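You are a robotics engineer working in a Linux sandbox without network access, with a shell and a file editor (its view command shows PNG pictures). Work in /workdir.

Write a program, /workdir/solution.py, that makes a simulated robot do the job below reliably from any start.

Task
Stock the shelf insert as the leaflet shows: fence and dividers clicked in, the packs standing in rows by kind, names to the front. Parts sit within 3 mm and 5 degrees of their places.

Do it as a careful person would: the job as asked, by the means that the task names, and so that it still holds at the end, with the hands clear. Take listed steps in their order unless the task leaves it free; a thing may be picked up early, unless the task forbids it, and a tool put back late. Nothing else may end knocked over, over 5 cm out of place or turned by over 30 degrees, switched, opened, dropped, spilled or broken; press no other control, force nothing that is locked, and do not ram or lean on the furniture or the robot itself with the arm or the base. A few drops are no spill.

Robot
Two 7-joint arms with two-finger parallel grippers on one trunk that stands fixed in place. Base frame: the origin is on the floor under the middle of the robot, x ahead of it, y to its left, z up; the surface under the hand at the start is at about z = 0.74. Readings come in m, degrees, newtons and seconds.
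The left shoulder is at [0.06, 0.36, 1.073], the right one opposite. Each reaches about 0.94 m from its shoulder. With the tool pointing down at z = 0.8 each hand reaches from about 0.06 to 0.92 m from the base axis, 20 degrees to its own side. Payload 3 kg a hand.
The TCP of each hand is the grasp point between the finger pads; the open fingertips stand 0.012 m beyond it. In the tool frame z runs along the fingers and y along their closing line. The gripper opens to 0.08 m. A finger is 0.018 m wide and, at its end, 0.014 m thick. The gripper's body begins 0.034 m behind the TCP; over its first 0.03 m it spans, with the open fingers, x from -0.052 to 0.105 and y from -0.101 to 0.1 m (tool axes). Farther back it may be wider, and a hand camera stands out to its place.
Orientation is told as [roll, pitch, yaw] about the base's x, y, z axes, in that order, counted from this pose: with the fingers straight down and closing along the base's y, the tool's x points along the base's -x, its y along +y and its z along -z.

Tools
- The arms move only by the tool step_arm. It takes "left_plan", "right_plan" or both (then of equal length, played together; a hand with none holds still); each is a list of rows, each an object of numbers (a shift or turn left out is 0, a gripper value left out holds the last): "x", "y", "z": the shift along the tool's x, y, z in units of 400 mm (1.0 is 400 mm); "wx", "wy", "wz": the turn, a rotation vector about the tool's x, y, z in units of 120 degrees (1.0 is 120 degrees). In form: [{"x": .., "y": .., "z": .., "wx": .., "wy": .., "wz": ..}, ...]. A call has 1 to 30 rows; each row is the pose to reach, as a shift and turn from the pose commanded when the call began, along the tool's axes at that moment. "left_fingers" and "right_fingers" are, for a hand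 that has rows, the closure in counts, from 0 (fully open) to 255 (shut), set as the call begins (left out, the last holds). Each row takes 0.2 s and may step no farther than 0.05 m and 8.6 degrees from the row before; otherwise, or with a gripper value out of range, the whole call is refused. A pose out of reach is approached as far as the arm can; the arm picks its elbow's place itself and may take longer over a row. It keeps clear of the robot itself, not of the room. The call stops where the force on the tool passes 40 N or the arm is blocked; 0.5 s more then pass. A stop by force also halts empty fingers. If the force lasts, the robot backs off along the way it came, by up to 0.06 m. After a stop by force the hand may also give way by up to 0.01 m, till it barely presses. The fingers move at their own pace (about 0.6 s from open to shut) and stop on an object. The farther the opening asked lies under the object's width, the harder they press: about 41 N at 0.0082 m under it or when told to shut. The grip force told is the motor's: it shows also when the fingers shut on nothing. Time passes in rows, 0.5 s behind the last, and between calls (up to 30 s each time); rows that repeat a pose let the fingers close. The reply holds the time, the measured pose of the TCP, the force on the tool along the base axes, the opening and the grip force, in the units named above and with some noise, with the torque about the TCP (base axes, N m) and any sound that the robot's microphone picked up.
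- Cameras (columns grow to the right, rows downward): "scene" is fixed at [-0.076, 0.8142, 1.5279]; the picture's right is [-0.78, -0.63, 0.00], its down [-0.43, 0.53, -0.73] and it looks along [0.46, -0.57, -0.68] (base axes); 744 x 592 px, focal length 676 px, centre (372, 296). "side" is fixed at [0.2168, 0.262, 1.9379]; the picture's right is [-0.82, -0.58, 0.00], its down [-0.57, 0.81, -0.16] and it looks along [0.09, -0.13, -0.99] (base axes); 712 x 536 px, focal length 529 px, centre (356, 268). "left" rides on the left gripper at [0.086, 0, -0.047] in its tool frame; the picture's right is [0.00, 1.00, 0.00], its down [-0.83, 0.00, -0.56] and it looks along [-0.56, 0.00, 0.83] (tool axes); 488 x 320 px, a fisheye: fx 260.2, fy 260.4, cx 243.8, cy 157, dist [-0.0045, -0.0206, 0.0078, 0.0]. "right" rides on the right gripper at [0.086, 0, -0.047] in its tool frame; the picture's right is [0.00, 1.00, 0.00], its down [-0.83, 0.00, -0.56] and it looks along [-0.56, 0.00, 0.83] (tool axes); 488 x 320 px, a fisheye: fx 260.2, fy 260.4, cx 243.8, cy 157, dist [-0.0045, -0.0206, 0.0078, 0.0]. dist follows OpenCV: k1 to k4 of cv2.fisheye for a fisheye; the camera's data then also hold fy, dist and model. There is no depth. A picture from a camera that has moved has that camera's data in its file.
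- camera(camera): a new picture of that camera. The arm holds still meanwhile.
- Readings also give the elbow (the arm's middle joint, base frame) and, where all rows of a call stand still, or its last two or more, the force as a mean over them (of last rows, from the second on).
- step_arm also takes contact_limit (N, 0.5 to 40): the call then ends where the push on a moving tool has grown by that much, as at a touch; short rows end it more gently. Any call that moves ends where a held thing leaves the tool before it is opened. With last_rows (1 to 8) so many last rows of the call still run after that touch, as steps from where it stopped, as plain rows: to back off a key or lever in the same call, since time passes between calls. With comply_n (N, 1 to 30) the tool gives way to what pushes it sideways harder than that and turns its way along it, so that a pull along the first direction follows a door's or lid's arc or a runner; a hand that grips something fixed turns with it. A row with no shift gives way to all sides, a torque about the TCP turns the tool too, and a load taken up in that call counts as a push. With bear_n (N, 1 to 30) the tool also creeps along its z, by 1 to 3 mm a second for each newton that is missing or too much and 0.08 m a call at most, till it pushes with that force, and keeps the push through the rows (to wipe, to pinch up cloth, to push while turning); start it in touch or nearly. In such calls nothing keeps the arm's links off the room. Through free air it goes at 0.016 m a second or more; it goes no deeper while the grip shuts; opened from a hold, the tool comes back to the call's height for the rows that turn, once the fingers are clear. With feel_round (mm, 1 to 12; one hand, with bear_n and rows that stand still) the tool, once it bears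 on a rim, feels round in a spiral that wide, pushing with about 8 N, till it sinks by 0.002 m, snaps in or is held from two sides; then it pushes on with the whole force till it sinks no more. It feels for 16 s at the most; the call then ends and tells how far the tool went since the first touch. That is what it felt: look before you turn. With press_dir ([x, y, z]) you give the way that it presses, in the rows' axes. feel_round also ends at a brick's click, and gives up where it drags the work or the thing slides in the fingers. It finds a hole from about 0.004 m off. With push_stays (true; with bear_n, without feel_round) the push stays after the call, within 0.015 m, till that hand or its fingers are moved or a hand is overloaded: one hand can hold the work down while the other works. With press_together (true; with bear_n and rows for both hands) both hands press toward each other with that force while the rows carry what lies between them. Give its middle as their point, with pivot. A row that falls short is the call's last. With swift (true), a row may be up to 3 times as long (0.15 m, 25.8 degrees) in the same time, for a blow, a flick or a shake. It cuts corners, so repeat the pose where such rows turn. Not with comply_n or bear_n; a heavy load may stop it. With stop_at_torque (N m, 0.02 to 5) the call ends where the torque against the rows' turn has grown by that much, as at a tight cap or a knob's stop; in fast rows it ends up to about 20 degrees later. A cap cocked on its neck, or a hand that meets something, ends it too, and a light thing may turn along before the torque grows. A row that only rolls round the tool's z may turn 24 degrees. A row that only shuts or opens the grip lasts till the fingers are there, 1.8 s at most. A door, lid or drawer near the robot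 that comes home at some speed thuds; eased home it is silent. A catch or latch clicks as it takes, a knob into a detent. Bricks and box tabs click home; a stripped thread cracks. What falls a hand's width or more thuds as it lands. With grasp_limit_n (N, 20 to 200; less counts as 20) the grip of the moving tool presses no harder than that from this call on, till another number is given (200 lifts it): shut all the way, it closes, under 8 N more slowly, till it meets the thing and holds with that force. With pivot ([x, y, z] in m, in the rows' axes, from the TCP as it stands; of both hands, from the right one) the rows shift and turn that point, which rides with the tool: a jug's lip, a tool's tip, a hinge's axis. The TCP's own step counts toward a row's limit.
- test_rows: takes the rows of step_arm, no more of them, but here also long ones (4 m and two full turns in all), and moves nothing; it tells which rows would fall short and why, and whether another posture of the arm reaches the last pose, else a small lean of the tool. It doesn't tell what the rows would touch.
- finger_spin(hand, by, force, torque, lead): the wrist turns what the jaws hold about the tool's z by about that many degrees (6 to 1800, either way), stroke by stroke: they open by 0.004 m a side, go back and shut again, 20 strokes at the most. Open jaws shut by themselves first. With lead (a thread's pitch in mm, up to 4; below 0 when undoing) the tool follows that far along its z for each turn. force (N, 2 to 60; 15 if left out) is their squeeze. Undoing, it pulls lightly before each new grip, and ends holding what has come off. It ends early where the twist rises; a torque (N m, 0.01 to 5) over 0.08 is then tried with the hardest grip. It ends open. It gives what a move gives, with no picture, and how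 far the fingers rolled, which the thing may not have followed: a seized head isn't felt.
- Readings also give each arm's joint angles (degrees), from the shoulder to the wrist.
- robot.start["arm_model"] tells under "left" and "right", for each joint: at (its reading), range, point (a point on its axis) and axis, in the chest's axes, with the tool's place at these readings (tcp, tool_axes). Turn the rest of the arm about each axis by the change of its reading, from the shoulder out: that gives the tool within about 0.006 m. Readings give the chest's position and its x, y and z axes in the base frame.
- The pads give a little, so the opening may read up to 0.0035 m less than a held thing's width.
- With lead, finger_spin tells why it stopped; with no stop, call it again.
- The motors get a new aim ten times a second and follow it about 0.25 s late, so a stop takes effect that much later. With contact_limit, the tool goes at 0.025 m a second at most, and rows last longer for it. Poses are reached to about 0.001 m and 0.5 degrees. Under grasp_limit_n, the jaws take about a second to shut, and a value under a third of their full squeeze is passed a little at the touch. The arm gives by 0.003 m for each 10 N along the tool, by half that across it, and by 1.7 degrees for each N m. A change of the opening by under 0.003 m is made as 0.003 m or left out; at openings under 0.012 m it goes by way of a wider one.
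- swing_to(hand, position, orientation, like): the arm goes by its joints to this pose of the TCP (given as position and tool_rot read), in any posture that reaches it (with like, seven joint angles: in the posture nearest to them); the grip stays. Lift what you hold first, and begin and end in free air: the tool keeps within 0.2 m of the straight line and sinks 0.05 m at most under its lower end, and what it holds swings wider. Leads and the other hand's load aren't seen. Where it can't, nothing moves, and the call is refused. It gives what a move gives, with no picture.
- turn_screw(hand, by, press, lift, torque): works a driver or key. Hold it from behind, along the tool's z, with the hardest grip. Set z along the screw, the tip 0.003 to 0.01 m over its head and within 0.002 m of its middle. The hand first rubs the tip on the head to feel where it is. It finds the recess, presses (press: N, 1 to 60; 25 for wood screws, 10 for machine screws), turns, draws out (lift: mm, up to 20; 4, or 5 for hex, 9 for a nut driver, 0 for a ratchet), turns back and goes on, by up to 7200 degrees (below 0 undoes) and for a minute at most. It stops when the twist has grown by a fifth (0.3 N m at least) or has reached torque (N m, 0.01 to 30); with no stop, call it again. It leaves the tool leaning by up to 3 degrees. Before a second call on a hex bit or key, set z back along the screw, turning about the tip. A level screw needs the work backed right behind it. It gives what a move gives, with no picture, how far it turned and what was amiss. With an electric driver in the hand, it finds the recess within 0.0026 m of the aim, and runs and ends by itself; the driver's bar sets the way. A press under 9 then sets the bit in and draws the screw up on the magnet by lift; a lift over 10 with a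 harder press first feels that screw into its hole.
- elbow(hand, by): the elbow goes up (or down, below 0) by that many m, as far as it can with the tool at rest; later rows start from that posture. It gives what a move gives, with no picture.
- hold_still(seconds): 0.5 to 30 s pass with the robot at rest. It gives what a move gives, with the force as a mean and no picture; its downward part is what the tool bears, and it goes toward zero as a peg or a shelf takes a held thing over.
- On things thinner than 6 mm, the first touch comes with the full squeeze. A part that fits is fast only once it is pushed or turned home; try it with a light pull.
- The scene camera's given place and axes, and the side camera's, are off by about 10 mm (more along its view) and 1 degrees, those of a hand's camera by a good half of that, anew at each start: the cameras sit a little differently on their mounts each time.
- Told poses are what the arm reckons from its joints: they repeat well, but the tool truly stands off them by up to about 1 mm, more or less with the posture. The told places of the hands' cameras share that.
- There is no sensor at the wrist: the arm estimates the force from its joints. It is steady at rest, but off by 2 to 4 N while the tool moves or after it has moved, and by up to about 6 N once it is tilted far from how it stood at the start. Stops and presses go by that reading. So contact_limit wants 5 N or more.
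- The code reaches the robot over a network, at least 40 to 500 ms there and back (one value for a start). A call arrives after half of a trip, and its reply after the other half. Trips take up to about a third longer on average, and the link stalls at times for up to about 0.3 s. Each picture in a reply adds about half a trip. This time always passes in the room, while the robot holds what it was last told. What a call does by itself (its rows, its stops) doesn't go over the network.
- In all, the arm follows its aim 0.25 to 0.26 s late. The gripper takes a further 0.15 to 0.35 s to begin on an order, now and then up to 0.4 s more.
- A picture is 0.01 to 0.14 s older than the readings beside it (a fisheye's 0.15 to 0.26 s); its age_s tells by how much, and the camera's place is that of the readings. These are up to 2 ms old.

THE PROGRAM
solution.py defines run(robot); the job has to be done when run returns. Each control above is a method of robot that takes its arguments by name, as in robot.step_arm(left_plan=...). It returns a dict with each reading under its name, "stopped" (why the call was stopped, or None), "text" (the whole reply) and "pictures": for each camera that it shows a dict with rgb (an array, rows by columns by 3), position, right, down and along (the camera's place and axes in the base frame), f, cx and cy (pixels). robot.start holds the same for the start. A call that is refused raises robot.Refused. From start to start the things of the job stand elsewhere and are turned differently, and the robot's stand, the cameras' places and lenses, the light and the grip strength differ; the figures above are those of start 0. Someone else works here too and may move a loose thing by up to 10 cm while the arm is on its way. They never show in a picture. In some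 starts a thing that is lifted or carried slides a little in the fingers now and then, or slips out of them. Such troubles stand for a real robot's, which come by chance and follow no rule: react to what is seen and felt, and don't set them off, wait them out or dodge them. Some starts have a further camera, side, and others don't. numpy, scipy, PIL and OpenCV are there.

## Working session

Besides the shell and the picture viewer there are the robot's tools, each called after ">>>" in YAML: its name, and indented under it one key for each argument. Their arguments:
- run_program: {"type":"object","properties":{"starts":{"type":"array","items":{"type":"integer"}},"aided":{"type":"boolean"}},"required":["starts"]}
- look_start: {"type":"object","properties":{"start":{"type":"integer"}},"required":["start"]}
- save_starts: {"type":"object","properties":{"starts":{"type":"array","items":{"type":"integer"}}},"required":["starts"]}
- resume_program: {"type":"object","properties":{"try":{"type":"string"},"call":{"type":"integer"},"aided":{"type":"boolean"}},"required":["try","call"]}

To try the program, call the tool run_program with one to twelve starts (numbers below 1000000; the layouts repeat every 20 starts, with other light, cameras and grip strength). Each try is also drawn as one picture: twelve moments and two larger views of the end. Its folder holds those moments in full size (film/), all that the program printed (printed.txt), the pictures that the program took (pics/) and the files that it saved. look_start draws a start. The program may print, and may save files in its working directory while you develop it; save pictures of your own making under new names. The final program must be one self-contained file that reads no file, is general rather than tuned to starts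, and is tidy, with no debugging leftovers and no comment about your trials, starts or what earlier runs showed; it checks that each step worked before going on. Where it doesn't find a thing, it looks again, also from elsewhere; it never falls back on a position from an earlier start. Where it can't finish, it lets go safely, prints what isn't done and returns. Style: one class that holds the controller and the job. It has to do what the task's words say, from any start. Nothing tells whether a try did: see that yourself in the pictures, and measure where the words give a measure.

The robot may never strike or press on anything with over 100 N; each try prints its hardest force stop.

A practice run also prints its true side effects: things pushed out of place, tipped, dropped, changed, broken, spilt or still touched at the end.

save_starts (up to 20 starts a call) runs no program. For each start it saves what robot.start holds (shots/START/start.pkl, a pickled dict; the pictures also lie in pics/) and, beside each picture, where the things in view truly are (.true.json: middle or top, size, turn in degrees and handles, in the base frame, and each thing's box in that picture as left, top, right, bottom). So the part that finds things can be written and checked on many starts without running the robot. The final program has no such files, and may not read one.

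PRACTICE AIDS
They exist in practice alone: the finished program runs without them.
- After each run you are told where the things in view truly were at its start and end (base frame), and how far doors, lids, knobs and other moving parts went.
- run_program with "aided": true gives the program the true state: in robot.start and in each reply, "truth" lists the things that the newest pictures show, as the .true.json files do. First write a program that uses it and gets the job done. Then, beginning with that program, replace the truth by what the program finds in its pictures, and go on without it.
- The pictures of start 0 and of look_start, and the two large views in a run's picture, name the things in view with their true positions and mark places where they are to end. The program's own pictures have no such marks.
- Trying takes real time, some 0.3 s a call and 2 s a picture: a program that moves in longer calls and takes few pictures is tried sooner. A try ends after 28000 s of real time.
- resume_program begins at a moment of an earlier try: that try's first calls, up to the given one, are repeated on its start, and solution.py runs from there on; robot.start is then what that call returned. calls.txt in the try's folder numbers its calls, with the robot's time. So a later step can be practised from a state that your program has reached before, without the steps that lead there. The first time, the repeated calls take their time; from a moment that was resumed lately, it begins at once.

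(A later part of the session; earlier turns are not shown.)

>>> run_program:
  starts: [1012,1013,1014,1015,1016,1017,1018,1019,1020,1021,1022,1023]
  aided: false

```text
start 1012: the program ran to its end; ended at 2095 s after 1041 calls; force stops 0; side effects: none; picture: runs/029_start1012/film.png
truly, at the start (base frame, m): small day pack middle [0.353, 0.223, 0.779], turned 3.0 degrees; slim liner carton middle [0.483, 0.247, 0.774], turned 150.0 degrees; small night pack middle [0.362, 0.322, 0.779], turned 180.0 degrees; small day pack middle [0.61, 0.288, 0.779], turned 167.0 degrees; slim liner carton middle [0.489, 0.371, 0.774], turned 60.0 degrees; small day pack middle [0.62, 0.411, 0.779], turned 21.0 degrees; small night pack middle [0.323, -0.335, 0.779], turned 6.0 degrees; small day pack middle [0.524, -0.353, 0.779], turned -164.0 degrees; slim liner carton middle [0.38, -0.428, 0.774], turned 173.0 degrees; small day pack middle [0.519, -0.43, 0.779], turned -11.0 degrees; small night pack middle [0.452, -0.536, 0.779], turned 140.0 degrees; slim liner carton middle [0.592, -0.575, 0.774], turned -86.0 degrees; front fence middle [0.594, -0.034, 0.758], turned -86.0 degrees; lane divider middle [0.438, 0.166, 0.766], turned -95.0 degrees; lane divider middle [0.461, -0.273, 0.766], turned -89.0 degrees; shelf insert leaflet middle [0.791, -0.002, 0.873], turned -108.0 degrees
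truly, at the end (base frame, m): small day pack middle [0.369, 0.065, 0.793], turned -89.0 degrees; slim liner carton middle [0.425, -0.165, 0.788], turned -90.0 degrees; small night pack middle [0.45, -0.051, 0.793], turned -90.0 degrees; small day pack middle [0.408, 0.063, 0.793], turned -89.0 degrees; slim liner carton middle [0.527, -0.164, 0.788], turned -90.0 degrees; small day pack middle [0.45, 0.065, 0.793], turned -89.0 degrees; small night pack middle [0.383, -0.05, 0.793], turned -90.0 degrees; small day pack middle [0.491, 0.065, 0.793], turned -89.0 degrees; slim liner carton middle [0.373, -0.165, 0.788], turned -90.0 degrees; small day pack middle [0.532, 0.066, 0.793], turned -89.0 degrees; small night pack middle [0.516, -0.05, 0.793], turned -90.0 degrees; slim liner carton middle [0.475, -0.164, 0.788], turned -90.0 degrees; front fence middle [0.343, -0.05, 0.766], turned -90.0 degrees; lane divider middle [0.453, 0.007, 0.774], turned 90.0 degrees; lane divider middle [0.453, -0.107, 0.774], turned -90.0 degrees
Trouble: something is not where it was.
Trouble: the night slipped out of the fingers.
fence: 1 of 1 in place.
divider: 2 of 2 in place.
day: 5 of 5 in place.
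night: 3 of 3 in place.
liner: 4 of 4 in place.

start 1013: the program ran to its end; ended at 1771 s after 950 calls; force stops 0; side effects: none; picture: runs/029_start1013/film.png
truly, at the start (base frame, m): small day pack middle [0.386, 0.224, 0.779], turned -3.0 degrees; slim liner carton middle [0.321, -0.012, 0.774], turned -90.0 degrees; small night pack middle [0.397, 0.307, 0.779], turned 6.0 degrees; small day pack middle [0.566, 0.328, 0.779], turned 175.0 degrees; slim liner carton middle [0.386, 0.415, 0.774], turned 91.0 degrees; small day pack middle [0.689, 0.292, 0.779], turned 11.0 degrees; small night pack middle [0.395, -0.326, 0.779], turned 1.0 degrees; small day pack middle [0.546, -0.347, 0.779], turned -177.0 degrees; slim liner carton middle [0.485, -0.432, 0.774], turned -156.0 degrees; small day pack middle [0.621, -0.436, 0.779], turned -13.0 degrees; small night pack middle [0.416, -0.546, 0.779], turned -158.0 degrees; slim liner carton middle [0.637, -0.58, 0.774], turned -82.0 degrees; front fence middle [0.661, -0.091, 0.758], turned -86.0 degrees; lane divider middle [0.488, 0.173, 0.766], turned -87.0 degrees; lane divider middle [0.51, -0.269, 0.766], turned -88.0 degrees; shelf insert middle [0.484, -0.05, 0.761], turned -90.0 degrees
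truly, at the end (base frame, m): small day pack middle [0.417, 0.064, 0.793], turned -89.0 degrees; slim liner carton middle [0.423, -0.164, 0.788], turned -90.0 degrees; small night pack middle [0.5, -0.05, 0.793], turned -89.0 degrees; small day pack middle [0.459, 0.063, 0.793], turned -89.0 degrees; slim liner carton middle [0.577, -0.164, 0.788], turned -90.0 degrees; small day pack middle [0.5, 0.063, 0.793], turned -89.0 degrees; small night pack middle [0.433, -0.05, 0.793], turned -90.0 degrees; small day pack middle [0.54, 0.064, 0.793], turned -89.0 degrees; slim liner carton middle [0.473, -0.164, 0.788], turned -90.0 degrees; small day pack middle [0.582, 0.063, 0.793], turned -90.0 degrees; small night pack middle [0.567, -0.05, 0.793], turned -90.0 degrees; slim liner carton middle [0.525, -0.163, 0.788], turned -90.0 degrees; front fence middle [0.393, -0.05, 0.766], turned -90.0 degrees; lane divider middle [0.503, 0.007, 0.774], turned 90.0 degrees; lane divider middle [0.503, -0.107, 0.774], turned -90.0 degrees
fence: 1 of 1 in place.
divider: 2 of 2 in place.
day: 5 of 5 in place.
night: 3 of 3 in place.
liner: 4 of 4 in place.

start 1014: the program ran to its end; ended at 1508 s after 927 calls; force stops 0; side effects: none; picture: runs/029_start1014/film.png
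truly, at the start (base frame, m): small day pack middle [0.333, 0.248, 0.779], turned -174.0 degrees; slim liner carton middle [0.605, 0.293, 0.774], turned 0.0 degrees; small night pack middle [0.37, 0.397, 0.779], turned 21.0 degrees; small day pack middle [0.461, 0.293, 0.779], turned 166.0 degrees; slim liner carton middle [0.349, 0.579, 0.774], turned -140.0 degrees; small day pack middle [0.613, 0.42, 0.779], turned 20.0 degrees; small night pack middle [0.345, -0.284, 0.779], turned -176.0 degrees; small day pack middle [0.479, -0.283, 0.779], turned -172.0 degrees; slim liner carton middle [0.626, -0.396, 0.774], turned -13.0 degrees; small day pack middle [0.487, -0.371, 0.779], turned -10.0 degrees; small night pack middle [0.34, -0.456, 0.779], turned 168.0 degrees; slim liner carton middle [0.489, -0.507, 0.774], turned -154.0 degrees; front fence middle [0.595, -0.08, 0.758], turned -89.0 degrees; lane divider middle [0.503, 0.205, 0.766], turned -91.0 degrees; lane divider middle [0.469, -0.212, 0.766], turned -91.0 degrees; shelf insert middle [0.434, 0.0, 0.761], turned -90.0 degrees
truly, at the end (base frame, m): small day pack middle [0.368, 0.113, 0.793], turned -90.0 degrees; slim liner carton middle [0.476, -0.114, 0.788], turned -90.0 degrees; small night pack middle [0.45, 0.0, 0.793], turned -90.0 degrees; small day pack middle [0.408, 0.115, 0.793], turned -90.0 degrees; slim liner carton middle [0.527, -0.113, 0.788], turned -90.0 degrees; small day pack middle [0.45, 0.114, 0.793], turned -90.0 degrees; small night pack middle [0.383, -0.001, 0.793], turned -90.0 degrees; small day pack middle [0.491, 0.114, 0.793], turned -90.0 degrees; slim liner carton middle [0.374, -0.115, 0.788], turned -90.0 degrees; small day pack middle [0.534,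 0.114, 0.793], turned -89.0 degrees; small night pack middle [0.518, 0.0, 0.793], turned -90.0 degrees; slim liner carton middle [0.424, -0.113, 0.788], turned -90.0 degrees; front fence middle [0.343, 0.0, 0.766], turned -90.0 degrees; lane divider middle [0.453, 0.057, 0.774], turned -90.0 degrees; lane divider middle [0.453, -0.057, 0.774], turned -90.0 degrees
fence: 1 of 1 in place.
divider: 2 of 2 in place.
day: 5 of 5 in place.
night: 3 of 3 in place.
liner: 4 of 4 in place.

start 1015: the program ran to its end; ended at 1838 s after 1145 calls; force stops 0; side effects: none; picture: runs/029_start1015/film.png
truly, at the start (base frame, m): small day pack middle [0.399, 0.269, 0.779], turned 10.0 degrees; slim liner carton middle [0.593, 0.281, 0.774], turned -180.0 degrees; small night pack middle [0.399, 0.367, 0.779], turned 171.0 degrees; small day pack middle [0.554, 0.37, 0.779], turned -153.0 degrees; slim liner carton middle [0.42, 0.491, 0.774], turned 118.0 degrees; small day pack middle [0.6, 0.482, 0.779], turned -22.0 degrees; small night pack middle [0.372, -0.263, 0.779], turned -24.0 degrees; small day pack middle [0.577, -0.305, 0.779], turned 179.0 degrees; slim liner carton middle [0.399, -0.351, 0.774], turned -175.0 degrees; small day pack middle [0.605, -0.395, 0.779], turned -168.0 degrees; small night pack middle [0.389, -0.474, 0.779], turned -166.0 degrees; slim liner carton middle [0.53, -0.492, 0.774], turned 128.0 degrees; front fence middle [0.641, 0.041, 0.758], turned -92.0 degrees; lane divider middle [0.474, 0.205, 0.766], turned -88.0 degrees; lane divider middle [0.561, -0.217, 0.766], turned -79.0 degrees; shelf insert middle [0.484, 0.0, 0.761], turned -90.0 degrees
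truly, at the end (base frame, m): small day pack middle [0.418, 0.113, 0.793], turned -90.0 degrees; slim liner carton middle [0.525, -0.114, 0.788], turned -90.0 degrees; small night pack middle [0.5, 0.0, 0.793], turned -90.0 degrees; small day pack middle [0.458, 0.113, 0.793], turned -90.0 degrees; slim liner carton middle [0.576, -0.115, 0.788], turned -90.0 degrees; small day pack middle [0.5, 0.114, 0.793], turned -88.0 degrees; small night pack middle [0.433, 0.0, 0.793], turned -90.0 degrees; small day pack middle [0.542, 0.113, 0.793], turned -89.0 degrees; slim liner carton middle [0.423, -0.115, 0.788], turned -90.0 degrees; small day pack middle [0.581, 0.114, 0.793], turned -89.0 degrees; small night pack middle [0.568, 0.0, 0.793], turned -90.0 degrees; slim liner carton middle [0.475, -0.114, 0.788], turned -90.0 degrees; front fence middle [0.393, 0.0, 0.766], turned -90.0 degrees; lane divider middle [0.503, 0.057, 0.774], turned -90.0 degrees; lane divider middle [0.503, -0.057, 0.774], turned -90.0 degrees
Trouble: the day slipped out of the fingers.
Trouble: the left arm fell short: out of reach.
Trouble: the liner slipped out of the fingers.
Trouble: the liner slipped out of the fingers.
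fence: 1 of 1 in place.
divider: 2 of 2 in place.
day: 5 of 5 in place.
night: 3 of 3 in place.
liner: 4 of 4 in place.

start 1016: the program ran to its end; ended at 2141 s after 1324 calls; force stops 0; side effects: none; picture: runs/029_start1016/film.png
truly, at the start (base frame, m): small day pack middle [0.498, 0.196, 0.779], turned -5.0 degrees; slim liner carton middle [0.729, 0.168, 0.774], turned 8.0 degrees; small night pack middle [0.479, 0.27, 0.779], turned 7.0 degrees; small day pack middle [0.612, 0.226, 0.779], turned 179.0 degrees; slim liner carton middle [0.478, 0.452, 0.774], turned -34.0 degrees; small day pack middle [0.722, 0.383, 0.779], turned -18.0 degrees; small night pack middle [0.511, -0.381, 0.779], turned 0.0 degrees; small day pack middle [0.768, -0.352, 0.779], turned -150.0 degrees; slim liner carton middle [0.474, -0.475, 0.774], turned -150.0 degrees; small day pack middle [0.707, -0.445, 0.779], turned 17.0 degrees; small night pack middle [0.596, -0.606, 0.779], turned 167.0 degrees; slim liner carton middle [0.767, -0.604, 0.774], turned -19.0 degrees; front fence middle [0.775, -0.085, 0.758], turned -102.0 degrees; lane divider middle [0.552, 0.126, 0.766], turned -91.0 degrees; lane divider middle [0.587, -0.312, 0.766], turned -90.0 degrees; shelf insert middle [0.584, -0.1, 0.761], turned -90.0 degrees
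truly, at the end (base frame, m): small day pack middle [0.517, 0.014, 0.793], turned -88.0 degrees; slim liner carton middle [0.575, -0.214, 0.788], turned -91.0 degrees; small night pack middle [0.667, -0.1, 0.793], turned -90.0 degrees; small day pack middle [0.559, 0.015, 0.793], turned -89.0 degrees; slim liner carton middle [0.677, -0.213, 0.788], turned -90.0 degrees; small day pack middle [0.6, 0.014, 0.793], turned -89.0 degrees; small night pack middle [0.532, -0.1, 0.793], turned -90.0 degrees; small day pack middle [0.642, 0.013, 0.793], turned -89.0 degrees; slim liner carton middle [0.523, -0.214, 0.788], turned -90.0 degrees; small day pack middle [0.682, 0.013, 0.793], turned -89.0 degrees; small night pack middle [0.601, -0.101, 0.793], turned -91.0 degrees; slim liner carton middle [0.625, -0.215, 0.788], turned -91.0 degrees; front fence middle [0.493, -0.1, 0.766], turned -90.0 degrees; lane divider middle [0.603, -0.043, 0.774], turned -90.0 degrees; lane divider middle [0.603, -0.157, 0.774], turned -90.0 degrees
Trouble: the divider slipped out of the fingers.
Trouble: the night slipped out of the fingers.
fence: 1 of 1 in place.
divider: 2 of 2 in place.
day: 5 of 5 in place.
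night: 3 of 3 in place.
liner: 4 of 4 in place.

start 1017: the program ran to its end; ended at 1658 s after 1010 calls; force stops 0; side effects: none; picture: runs/029_start1017/film.png
truly, at the start (base frame, m): small day pack middle [0.389, 0.283, 0.779], turned -19.0 degrees; slim liner carton middle [0.59, 0.277, 0.774], turned 7.0 degrees; small night pack middle [0.419, 0.412, 0.779], turned 161.0 degrees; small day pack middle [0.606, 0.376, 0.779], turned 167.0 degrees; slim liner carton middle [0.468, 0.548, 0.774], turned 131.0 degrees; small day pack middle [0.625, 0.474, 0.779], turned 11.0 degrees; small night pack middle [0.377, -0.293, 0.779], turned 0.0 degrees; small day pack middle [0.569, -0.306, 0.779], turned -180.0 degrees; slim liner carton middle [0.41, -0.377, 0.774], turned 176.0 degrees; small day pack middle [0.61, -0.404, 0.779], turned 20.0 degrees; small night pack middle [0.385, -0.484, 0.779], turned 139.0 degrees; slim liner carton middle [0.623, -0.523, 0.774], turned -82.0 degrees; front fence middle [0.689, -0.063, 0.758], turned -95.0 degrees; lane divider middle [0.495, 0.214, 0.766], turned -91.0 degrees; lane divider middle [0.515, -0.217, 0.766], turned -86.0 degrees; shelf insert middle [0.484, 0.0, 0.761], turned -90.0 degrees
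truly, at the end (base frame, m): small day pack middle [0.418, 0.115, 0.793], turned -89.0 degrees; slim liner carton middle [0.473, -0.113, 0.788], turned -90.0 degrees; small night pack middle [0.499, 0.0, 0.793], turned -89.0 degrees; small day pack middle [0.459, 0.114, 0.793], turned -88.0 degrees; slim liner carton middle [0.577, -0.115, 0.788], turned -91.0 degrees; small day pack middle [0.5, 0.115, 0.793], turned -89.0 degrees; small night pack middle [0.433, -0.001, 0.793], turned -90.0 degrees; small day pack middle [0.541, 0.114, 0.793], turned -89.0 degrees; slim liner carton middle [0.423, -0.113, 0.788], turned -90.0 degrees; small day pack middle [0.582, 0.115, 0.793], turned -89.0 degrees; small night pack middle [0.567, 0.0, 0.793], turned -90.0 degrees; slim liner carton middle [0.525, -0.114, 0.788], turned -90.0 degrees; front fence middle [0.393, 0.0, 0.766], turned -90.0 degrees; lane divider middle [0.503, 0.057, 0.774], turned -90.0 degrees; lane divider middle [0.503, -0.057, 0.774], turned -90.0 degrees
Trouble: the day slipped out of the fingers.
Trouble: the day slipped out of the fingers.
Trouble: the night slipped out of the fingers.
Trouble: the liner slipped out of the fingers.
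Trouble: the liner slipped out of the fingers.
fence: 1 of 1 in place.
divider: 2 of 2 in place.
day: 5 of 5 in place.
night: 3 of 3 in place.
liner: 4 of 4 in place.

start 1018: the program ran to its end; ended at 1466 s after 897 calls; force stops 0; side effects: none; picture: runs/029_start1018/film.png
truly, at the start (base frame, m): small day pack middle [0.498, 0.4, 0.779], turned 10.0 degrees; slim liner carton middle [0.599, 0.669, 0.774], turned 43.0 degrees; small night pack middle [0.526, 0.487, 0.779], turned 159.0 degrees; small day pack middle [0.709, 0.459, 0.779], turned -165.0 degrees; slim liner carton middle [0.468, 0.6, 0.774], turned -166.0 degrees; small day pack middle [0.758, 0.54, 0.779], turned 12.0 degrees; small night pack middle [0.471, -0.189, 0.779], turned 1.0 degrees; small day pack middle [0.617, -0.19, 0.779], turned -178.0 degrees; slim liner carton middle [0.585, -0.262, 0.774], turned -180.0 degrees; small day pack middle [0.744, -0.236, 0.779], turned -15.0 degrees; small night pack middle [0.541, -0.346, 0.779], turned 176.0 degrees; slim liner carton middle [0.677, -0.421, 0.774], turned -140.0 degrees; front fence middle [0.754, 0.143, 0.758], turned -86.0 degrees; lane divider middle [0.58, 0.333, 0.766], turned -93.0 degrees; lane divider middle [0.608, -0.119, 0.766], turned -100.0 degrees; shelf insert middle [0.584, 0.1, 0.761], turned -90.0 degrees
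truly, at the end (base frame, m): small day pack middle [0.519, 0.214, 0.793], turned -89.0 degrees; slim liner carton middle [0.678, -0.016, 0.788], turned -90.0 degrees; small night pack middle [0.6, 0.099, 0.793], turned -89.0 degrees; small day pack middle [0.558, 0.214, 0.793], turned -90.0 degrees; slim liner carton middle [0.625, -0.015, 0.788], turned -90.0 degrees; small day pack middle [0.602, 0.215, 0.793], turned -89.0 degrees; small night pack middle [0.533, 0.101, 0.793], turned -90.0 degrees; small day pack middle [0.64, 0.215, 0.793], turned -90.0 degrees; slim liner carton middle [0.524, -0.015, 0.788], turned -90.0 degrees; small day pack middle [0.683, 0.214, 0.793], turned -90.0 degrees; small night pack middle [0.667, 0.101, 0.793], turned -90.0 degrees; slim liner carton middle [0.576, -0.014, 0.788], turned -90.0 degrees; front fence middle [0.493, 0.1, 0.766], turned -90.0 degrees; lane divider middle [0.603, 0.157, 0.774], turned -90.0 degrees; lane divider middle [0.603, 0.043, 0.774], turned -90.0 degrees
Trouble: something is not where it was.
fence: 1 of 1 in place.
divider: 2 of 2 in place.
day: 5 of 5 in place.
night: 3 of 3 in place.
liner: 4 of 4 in place.

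start 1019: the program ran to its end; ended at 1204 s after 665 calls; force stops 0; side effects: none; picture: runs/029_start1019/film.png
truly, at the start (base frame, m): small day pack middle [0.434, 0.29, 0.779], turned 0.0 degrees; slim liner carton middle [0.633, 0.282, 0.774], turned 6.0 degrees; small night pack middle [0.442, 0.386, 0.779], turned 178.0 degrees; small day pack middle [0.58, 0.362, 0.779], turned 171.0 degrees; slim liner carton middle [0.585, 0.51, 0.774], turned -53.0 degrees; small day pack middle [0.712, 0.43, 0.779], turned -22.0 degrees; small night pack middle [0.429, -0.286, 0.779], turned 147.0 degrees; small day pack middle [0.607, -0.275, 0.779], turned -168.0 degrees; slim liner carton middle [0.452, -0.521, 0.774], turned 107.0 degrees; small day pack middle [0.589, -0.4, 0.779], turned 1.0 degrees; small night pack middle [0.579, -0.502, 0.779], turned 163.0 degrees; slim liner carton middle [0.743, -0.261, 0.774], turned 35.0 degrees; front fence middle [0.712, -0.011, 0.758], turned -85.0 degrees; lane divider middle [0.573, 0.223, 0.766], turned -86.0 degrees; lane divider middle [0.544, -0.208, 0.766], turned -90.0 degrees; shelf insert middle [0.534, 0.0, 0.761], turned -90.0 degrees
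truly, at the end (base frame, m): small day pack middle [0.468, 0.114, 0.793], turned -90.0 degrees; slim liner carton middle [0.524, -0.114, 0.788], turned -90.0 degrees; small night pack middle [0.549, 0.0, 0.793], turned -90.0 degrees; small day pack middle [0.51, 0.115, 0.793], turned -90.0 degrees; slim liner carton middle [0.628, -0.114, 0.788], turned -90.0 degrees; small day pack middle [0.549, 0.114, 0.793], turned -90.0 degrees; small night pack middle [0.483, 0.001, 0.793], turned -90.0 degrees; small day pack middle [0.591, 0.115, 0.793], turned -90.0 degrees; slim liner carton middle [0.575, -0.115, 0.788], turned -90.0 degrees; small day pack middle [0.633, 0.115, 0.793], turned -90.0 degrees; small night pack middle [0.617, 0.0, 0.793], turned -90.0 degrees; slim liner carton middle [0.472, -0.115, 0.788], turned -90.0 degrees; front fence middle [0.443, 0.0, 0.766], turned -90.0 degrees; lane divider middle [0.553, 0.057, 0.774], turned -90.0 degrees; lane divider middle [0.553, -0.057, 0.774], turned -90.0 degrees
fence: 1 of 1 in place.
divider: 2 of 2 in place.
day: 5 of 5 in place.
night: 3 of 3 in place.
liner: 4 of 4 in place.

start 1020: the program ran to its end; ended at 1877 s after 1074 calls; force stops 0; side effects: none; picture: runs/029_start1020/film.png
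truly, at the start (base frame, m): small day pack middle [0.38, 0.346, 0.779], turned 0.0 degrees; slim liner carton middle [0.635, 0.277, 0.774], turned -178.0 degrees; small night pack middle [0.39, 0.433, 0.779], turned -158.0 degrees; small day pack middle [0.528, 0.418, 0.779], turned -176.0 degrees; slim liner carton middle [0.388, 0.622, 0.774], turned 56.0 degrees; small day pack middle [0.552, 0.487, 0.779], turned -1.0 degrees; small night pack middle [0.314, -0.242, 0.779], turned -3.0 degrees; small day pack middle [0.481, -0.252, 0.779], turned -170.0 degrees; slim liner carton middle [0.342, -0.319, 0.774], turned -176.0 degrees; small day pack middle [0.497, -0.326, 0.779], turned -1.0 degrees; small night pack middle [0.357, -0.407, 0.779], turned 164.0 degrees; slim liner carton middle [0.515, -0.42, 0.774], turned -146.0 degrees; front fence middle [0.591, 0.064, 0.758], turned -90.0 degrees; lane divider middle [0.445, 0.267, 0.745], turned 94.0 degrees; lane divider middle [0.446, -0.178, 0.766], turned -86.0 degrees; shelf insert leaflet middle [0.769, -0.038, 0.873], turned -103.0 degrees
truly, at the end (base frame, m): small day pack middle [0.451, 0.165, 0.793], turned -89.0 degrees; slim liner carton middle [0.476, -0.064, 0.788], turned -90.0 degrees; small night pack middle [0.45, 0.051, 0.793], turned -90.0 degrees; small day pack middle [0.368, 0.165, 0.793], turned -89.0 degrees; slim liner carton middle [0.527, -0.065, 0.788], turned -90.0 degrees; small day pack middle [0.409, 0.163, 0.793], turned -89.0 degrees; small night pack middle [0.383, 0.049, 0.793], turned -90.0 degrees; small day pack middle [0.493, 0.164, 0.793], turned -88.0 degrees; slim liner carton middle [0.373, -0.064, 0.788], turned -90.0 degrees; small day pack middle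 [0.533, 0.165, 0.793], turned -89.0 degrees; small night pack middle [0.517, 0.05, 0.793], turned -90.0 degrees; slim liner carton middle [0.425, -0.065, 0.788], turned -90.0 degrees; front fence middle [0.343, 0.05, 0.766], turned -90.0 degrees; lane divider middle [0.453, 0.107, 0.774], turned 90.0 degrees; lane divider middle [0.453, -0.007, 0.774], turned -90.0 degrees
Trouble: the left arm fell short: out of reach.
fence: 1 of 1 in place.
divider: 2 of 2 in place.
day: 5 of 5 in place.
night: 3 of 3 in place.
liner: 4 of 4 in place.

start 1021: the program ran to its end; ended at 1636 s after 888 calls; force stops 0; side effects: none; picture: runs/029_start1021/film.png
truly, at the start (base frame, m): small day pack middle [0.506, 0.269, 0.779], turned -16.0 degrees; slim liner carton middle [0.793, 0.225, 0.774], turned 110.0 degrees; small night pack middle [0.483, 0.361, 0.779], turned 175.0 degrees; small day pack middle [0.693, 0.357, 0.779], turned -179.0 degrees; slim liner carton middle [0.413, 0.519, 0.774], turned -38.0 degrees; small day pack middle [0.541, 0.49, 0.779], turned -27.0 degrees; small night pack middle [0.492, -0.286, 0.779], turned 5.0 degrees; small day pack middle [0.611, -0.293, 0.779], turned -174.0 degrees; slim liner carton middle [0.461, -0.365, 0.774], turned -179.0 degrees; small day pack middle [0.582, -0.383, 0.779], turned -167.0 degrees; small night pack middle [0.506, -0.476, 0.779], turned -145.0 degrees; slim liner carton middle [0.735, -0.267, 0.774], turned -44.0 degrees; front fence middle [0.707, -0.002, 0.758], turned -82.0 degrees; lane divider middle [0.487, 0.205, 0.766], turned -92.0 degrees; lane divider middle [0.533, -0.212, 0.766], turned -96.0 degrees; shelf insert middle [0.534, 0.0, 0.761], turned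 -90.0 degrees
truly, at the end (base frame, m): small day pack middle [0.468, 0.114, 0.793], turned -90.0 degrees; slim liner carton middle [0.575, -0.114, 0.788], turned -90.0 degrees; small night pack middle [0.549, 0.0, 0.793], turned -90.0 degrees; small day pack middle [0.509, 0.115, 0.793], turned -89.0 degrees; slim liner carton middle [0.627, -0.114, 0.788], turned -90.0 degrees; small day pack middle [0.551, 0.114, 0.793], turned -89.0 degrees; small night pack middle [0.483, 0.0, 0.793], turned -90.0 degrees; small day pack middle [0.591, 0.113, 0.793], turned -89.0 degrees; slim liner carton middle [0.473, -0.115, 0.788], turned -90.0 degrees; small day pack middle [0.632, 0.113, 0.793], turned -90.0 degrees; small night pack middle [0.618, -0.001, 0.793], turned -90.0 degrees; slim liner carton middle [0.525, -0.114, 0.788], turned -90.0 degrees; front fence middle [0.443, 0.0, 0.766], turned -90.0 degrees; lane divider middle [0.553, 0.057, 0.774], turned -90.0 degrees; lane divider middle [0.553, -0.057, 0.774], turned -90.0 degrees
Trouble: the fence slipped out of the fingers.
fence: 1 of 1 in place.
divider: 2 of 2 in place.
day: 5 of 5 in place.
night: 3 of 3 in place.
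liner: 4 of 4 in place.

start 1022: the program ran to its end; ended at 1472 s after 890 calls; force stops 0; side effects: none; picture: runs/029_start1022/film.png
truly, at the start (base frame, m): small day pack middle [0.324, 0.226, 0.779], turned 2.0 degrees; slim liner carton middle [0.62, 0.296, 0.774], turned -6.0 degrees; small night pack middle [0.34, 0.365, 0.779], turned -174.0 degrees; small day pack middle [0.577, 0.376, 0.779], turned -174.0 degrees; slim liner carton middle [0.313, 0.456, 0.774], turned -15.0 degrees; small day pack middle [0.488, 0.47, 0.779], turned -25.0 degrees; small night pack middle [0.312, -0.301, 0.779], turned 0.0 degrees; small day pack middle [0.459, -0.289, 0.779], turned 5.0 degrees; slim liner carton middle [0.336, -0.565, 0.774], turned 9.0 degrees; small day pack middle [0.542, -0.367, 0.779], turned 22.0 degrees; small night pack middle [0.391, -0.401, 0.779], turned -81.0 degrees; slim liner carton middle [0.491, -0.473, 0.774], turned 80.0 degrees; front fence middle [0.6, -0.019, 0.758], turned -89.0 degrees; lane divider middle [0.49, 0.229, 0.766], turned -95.0 degrees; lane divider middle [0.449, -0.209, 0.766], turned -92.0 degrees; shelf insert leaflet middle [0.771, -0.039, 0.873], turned -95.0 degrees
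truly, at the end (base frame, m): small day pack middle [0.368, 0.116, 0.793], turned -90.0 degrees; slim liner carton middle [0.426, -0.115, 0.788], turned -90.0 degrees; small night pack middle [0.452, 0.0, 0.793], turned -91.0 degrees; small day pack middle [0.41, 0.114, 0.793], turned -89.0 degrees; slim liner carton middle [0.527, -0.115, 0.788], turned -90.0 degrees; small day pack middle [0.531, 0.114, 0.793], turned -89.0 degrees; small night pack middle [0.382, 0.0, 0.793], turned -90.0 degrees; small day pack middle [0.449, 0.115, 0.793], turned -88.0 degrees; slim liner carton middle [0.477, -0.113, 0.788], turned -91.0 degrees; small day pack middle [0.491, 0.114, 0.793], turned -89.0 degrees; small night pack middle [0.519, 0.0, 0.793], turned -90.0 degrees; slim liner carton middle [0.375, -0.115, 0.788], turned -90.0 degrees; front fence middle [0.343, 0.0, 0.766], turned -90.0 degrees; lane divider middle [0.453, 0.057, 0.774], turned -90.0 degrees; lane divider middle [0.453, -0.057, 0.774], turned -90.0 degrees
Trouble: the day slipped out of the fingers.
fence: 1 of 1 in place.
divider: 2 of 2 in place.
day: 5 of 5 in place.
night: 3 of 3 in place.
liner: 4 of 4 in place.

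start 1023: the program ran to its end; ended at 1573 s after 843 calls; force stops 0; side effects: none; picture: runs/029_start1023/film.png
truly, at the start (base frame, m): small day pack middle [0.409, 0.335, 0.779], turned -172.0 degrees; slim liner carton middle [0.685, 0.381, 0.774], turned -98.0 degrees; small night pack middle [0.369, 0.457, 0.779], turned -162.0 degrees; small day pack middle [0.527, 0.41, 0.779], turned -83.0 degrees; slim liner carton middle [0.355, 0.585, 0.774], turned -129.0 degrees; small day pack middle [0.609, 0.517, 0.779], turned -20.0 degrees; small night pack middle [0.385, -0.239, 0.779], turned 4.0 degrees; small day pack middle [0.5, -0.236, 0.779], turned 176.0 degrees; slim liner carton middle [0.334, -0.332, 0.774], turned 169.0 degrees; small day pack middle [0.49, -0.326, 0.779], turned -16.0 degrees; small night pack middle [0.381, -0.441, 0.779], turned -165.0 degrees; slim liner carton middle [0.696, -0.24, 0.774], turned 91.0 degrees; front fence middle [0.606, 0.004, 0.758], turned -87.0 degrees; lane divider middle [0.473, 0.27, 0.766], turned -90.0 degrees; lane divider middle [0.423, -0.169, 0.766], turned -97.0 degrees; shelf insert middle [0.434, 0.05, 0.761], turned -90.0 degrees
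truly, at the end (base frame, m): small day pack middle [0.368, 0.165, 0.793], turned -89.0 degrees; slim liner carton middle [0.475, -0.063, 0.788], turned -90.0 degrees; small night pack middle [0.45, 0.05, 0.793], turned -89.0 degrees; small day pack middle [0.41, 0.165, 0.793], turned -88.0 degrees; slim liner carton middle [0.527, -0.064, 0.788], turned -90.0 degrees; small day pack middle [0.451, 0.163, 0.793], turned -89.0 degrees; small night pack middle [0.383, 0.049, 0.793], turned -90.0 degrees; small day pack middle [0.49, 0.164, 0.793], turned -89.0 degrees; slim liner carton middle [0.373, -0.063, 0.788], turned -90.0 degrees; small day pack middle [0.533, 0.165, 0.793], turned -90.0 degrees; small night pack middle [0.518, 0.051, 0.793], turned -90.0 degrees; slim liner carton middle [0.424, -0.064, 0.788], turned -90.0 degrees; front fence middle [0.343, 0.05, 0.766], turned -90.0 degrees; lane divider middle [0.453, 0.107, 0.774], turned -90.0 degrees; lane divider middle [0.453, -0.007, 0.774], turned 90.0 degrees
fence: 1 of 1 in place.
divider: 2 of 2 in place.
day: 5 of 5 in place.
night: 3 of 3 in place.
liner: 4 of 4 in place.
```

```bash
cd /workdir; cp solution.py final_029.py; cat ev2.py; ls ends; head -c 600 ends/$(ls ends | tail -1); ls runs/029_start1012
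```

```text
import sys,numpy as np,re
np.set_printoptions(precision=2,suppress=True)
T={'D':(114,41.1,5),'N':(0,67.2,3),'L':(-114,51.2,4)}; A=[]
for f in sys.argv[1:]:
  for l in open(f):
    p=re.split(r' ([DNL]) ',l.strip()); st,fx,fy=map(float,p[0].split()); E=[]
    for k,v in zip(p[1::2],p[2::2]):
        y,pt,n=T[k]; P=np.array(v.split(),float).reshape(-1,2); P=P[P[:,0].argsort()]
        E+=list(P-np.c_[fx+91.5+15.5+(np.arange(n)-(n-1)/2)*pt,np.full(n,fy+y)])
    E=np.array(E); A.append(E); print(int(st),np.sort(np.linalg.norm(E,axis=1))[::-1][:3])
A=np.array(A); print('mean',A.mean(0).T); print('sd',A.std(0).T)
025.txt
1000 343 50 D 449 162 368 164 407 164 491 164 533 163 N 450 50 383 50 517 50 L 475 -63 526 -64 373 -63 424 -64
1001 443 0 D 467 114 508 114 549 115 590 114 633 113 N 550 -1 483 0 617 0 L 574 -116 627 -113 473 -115 524 -113
1002 343 0 D 367 114 409 114 449 114 491 114 533 113 N 450 -1 382 0 518 -1 L 424 -113 528 -115 475 -113 372 -113
1003 343 50 D 368 164 409 164 449 165 492 164 532 164 N 450 51 383 49 518 51 L 474 -64 527 -64 373 -65 425 -63
1004 443 -50 D 468 63 550 64 590 64 509 63 632 63 N 549 -51 482 -50 616 -50 L 576 -164 524 -166 472 -163 626 -165
1005 343 50 D 368 164 408 164 450 164 4calls.txt
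film
film.png
pics
printed.txt
solution.py
```

View /workdir/runs/029_start1017/film.png

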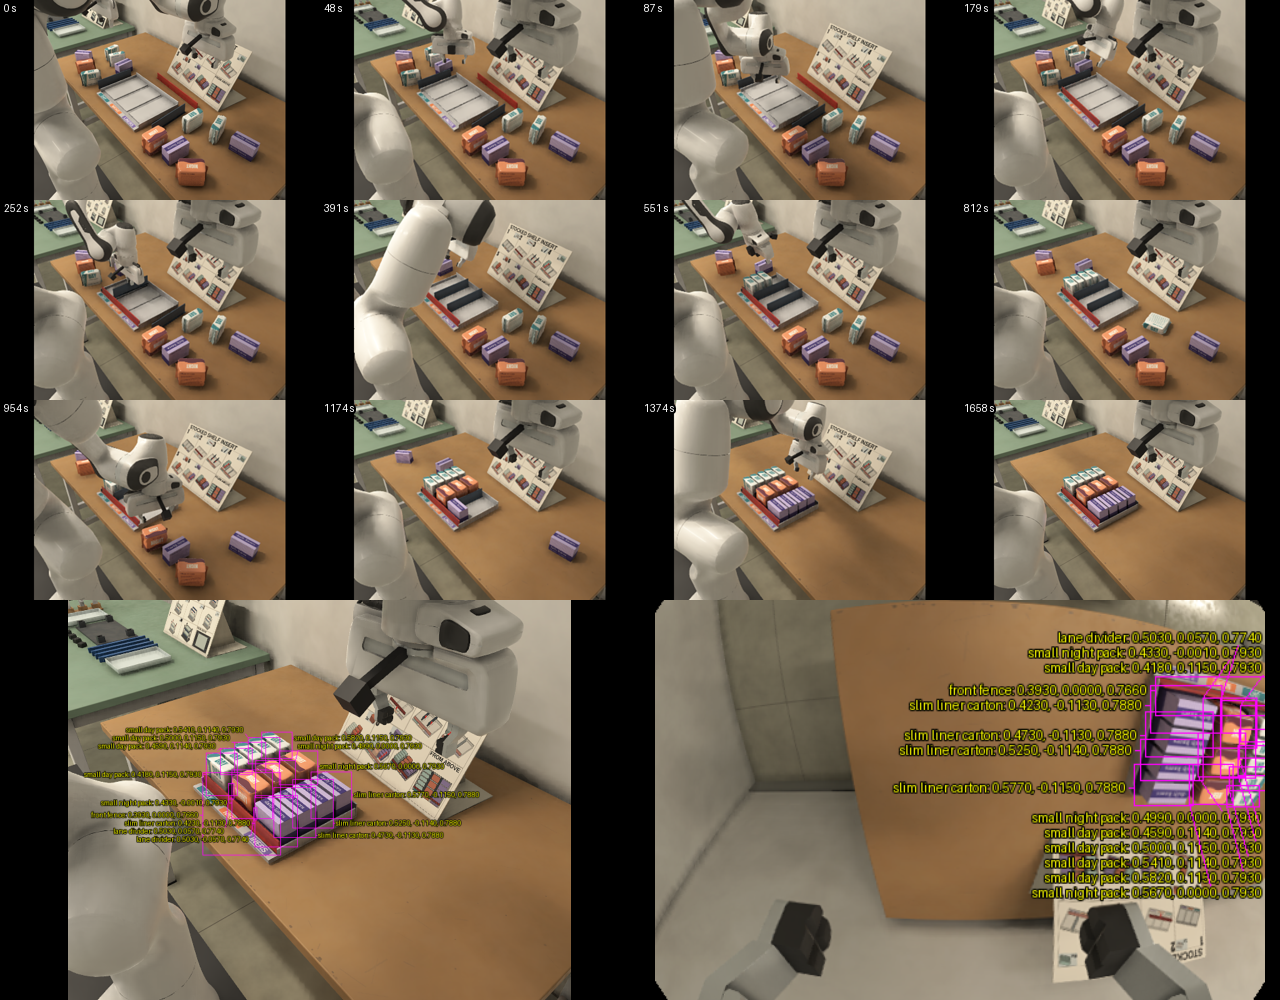

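```bash
cd /workdir; cat > ends/029.txt <<'E'
1012 343 -50 D 369 65 408 63 450 65 491 65 532 66 N 450 -51 383 -50 516 -50 L 425 -165 527 -164 373 -165 475 -164
1013 393 -50 D 417 64 459 63 500 63 540 64 582 63 N 500 -50 433 -50 567 -50 L 423 -164 577 -164 473 -164 525 -163
1014 343 0 D 368 113 408 115 450 114 491 114 534 114 N 450 0 383 -1 518 0 L 476 -114 527 -113 374 -115 424 -113
1015 393 0 D 418 113 458 113 500 114 542 113 581 114 N 500 0 433 0 568 0 L 525 -114 576 -115 423 -115 475 -114
1016 493 -100 D 517 14 559 15 600 14 642 13 682 13 N 667 -100 532 -100 601 -101 L 575 -214 677 -213 523 -214 625 -215
1017 393 0 D 418 115 459 114 500 115 541 114 582 115 N 499 0 433 -1 567 0 L 473 -113 577 -115 423 -113 525 -114
1018 493 100 D 519 214 558 214 602 215 640 215 683 214 N 600 99 533 101 667 101 L 678 -16 625 -15 524 -15 576 -14
1019 443 0 D 468 114 510 115 549 114 591 115 633 115 N 549 0 483 1 617 0 L 524 -114 628 -114 575 -115 472 -115
1020 343 50 D 451 165 368 165 409 163 493 164 533 165 N 450 51 383 49 517 50 L 476 -64 527 -65 373 -64 425 -65
1021 443 0 D 468 114 509 115 551 114 591 113 632 113 N 549 0 483 0 618 -1 L 575 -114 627 -114 473 -115 525 -114
1022 343 0 D 368 116 410 114 531 114 449 115 491 114 N 452 0 382 0 519 0 L 426 -115 527 -115 477 -113 375 -115
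1023 343 50 D 368 165 410 165 451 163 490 164 533 165 N 450 50 383 49 518 51 L 475 -63 527 -64 373 -63 424 -64
E
python ev2.py ends/029.txt; python ev2.py ends/029.txt ends/025.txt | tail -8; grep -c . runs/029_start10*/calls.txt; grep -il "thud" runs/029_start10*/calls.txt; head -5 runs/029_start1012/calls.txt
```

```text
1012 [2.01 1.56 1.35]
1013 [1.4  1.17 1.1 ]
1014 [1.8  1.35 1.28]
1015 [1.35 1.35 1.28]
1016 [1.41 1.35 1.17]
1017 [1.72 1.02 1.02]
1018 [2.33 2.24 1.6 ]
1019 [1.56 1.49 1.28]
1020 [1.9  1.41 1.28]
1021 [1.28 1.02 1.02]
1022 [2.06 2.01 2.  ]
1023 [1.49 1.41 1.28]
mean [[ 0.2   0.02  0.25 -0.02  0.13  0.03  0.    0.22  0.05  0.18 -0.27  0.28]
 [ 0.33  0.08  0.25  0.    0.25 -0.17 -0.17  0.08 -0.42 -0.08  0.   -0.33]]
sd [[0.58 0.76 0.83 0.86 0.85 0.37 0.82 0.76 0.72 0.95 0.62 0.49]
 [0.85 0.86 0.72 0.71 0.92 0.69 0.55 0.49 0.76 0.64 0.71 0.85]]
1008 [2.6  2.15 2.  ]
1009 [2.06 1.56 1.28]
1010 [1.56 1.41 1.2 ]
1011 [1.41 1.28 1.08]
mean [[-0.01 -0.15 -0.12 -0.1   0.13 -0.05 -0.29 -0.03  0.01 -0.07 -0.31  0.12]
 [ 0.04  0.04  0.04 -0.08 -0.21 -0.17 -0.12  0.08 -0.04  0.12  0.   -0.29]]
sd [[0.58 0.78 0.83 0.76 0.85 0.52 0.73 0.75 0.71 0.9  0.79 0.64]
 [0.79 0.68 0.79 0.7  0.96 0.62 0.6  0.64 0.84 0.83 0.82 0.73]]
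runs/029_start1012/calls.txt:1041
runs/029_start1013/calls.txt:950
runs/029_start1014/calls.txt:927
runs/029_start1015/calls.txt:1145
runs/029_start1016/calls.txt:1324
runs/029_start1017/calls.txt:1010
runs/029_start1018/calls.txt:897
runs/029_start1019/calls.txt:665
runs/029_start1020/calls.txt:1074
runs/029_start1021/calls.txt:888
runs/029_start1022/calls.txt:890
runs/029_start1023/calls.txt:843
1 0.4 s test_rows
2 3.1 s step_arm
3 6.7 s step_arm
4 7.1 s camera
5 9.7 s step_arm
```

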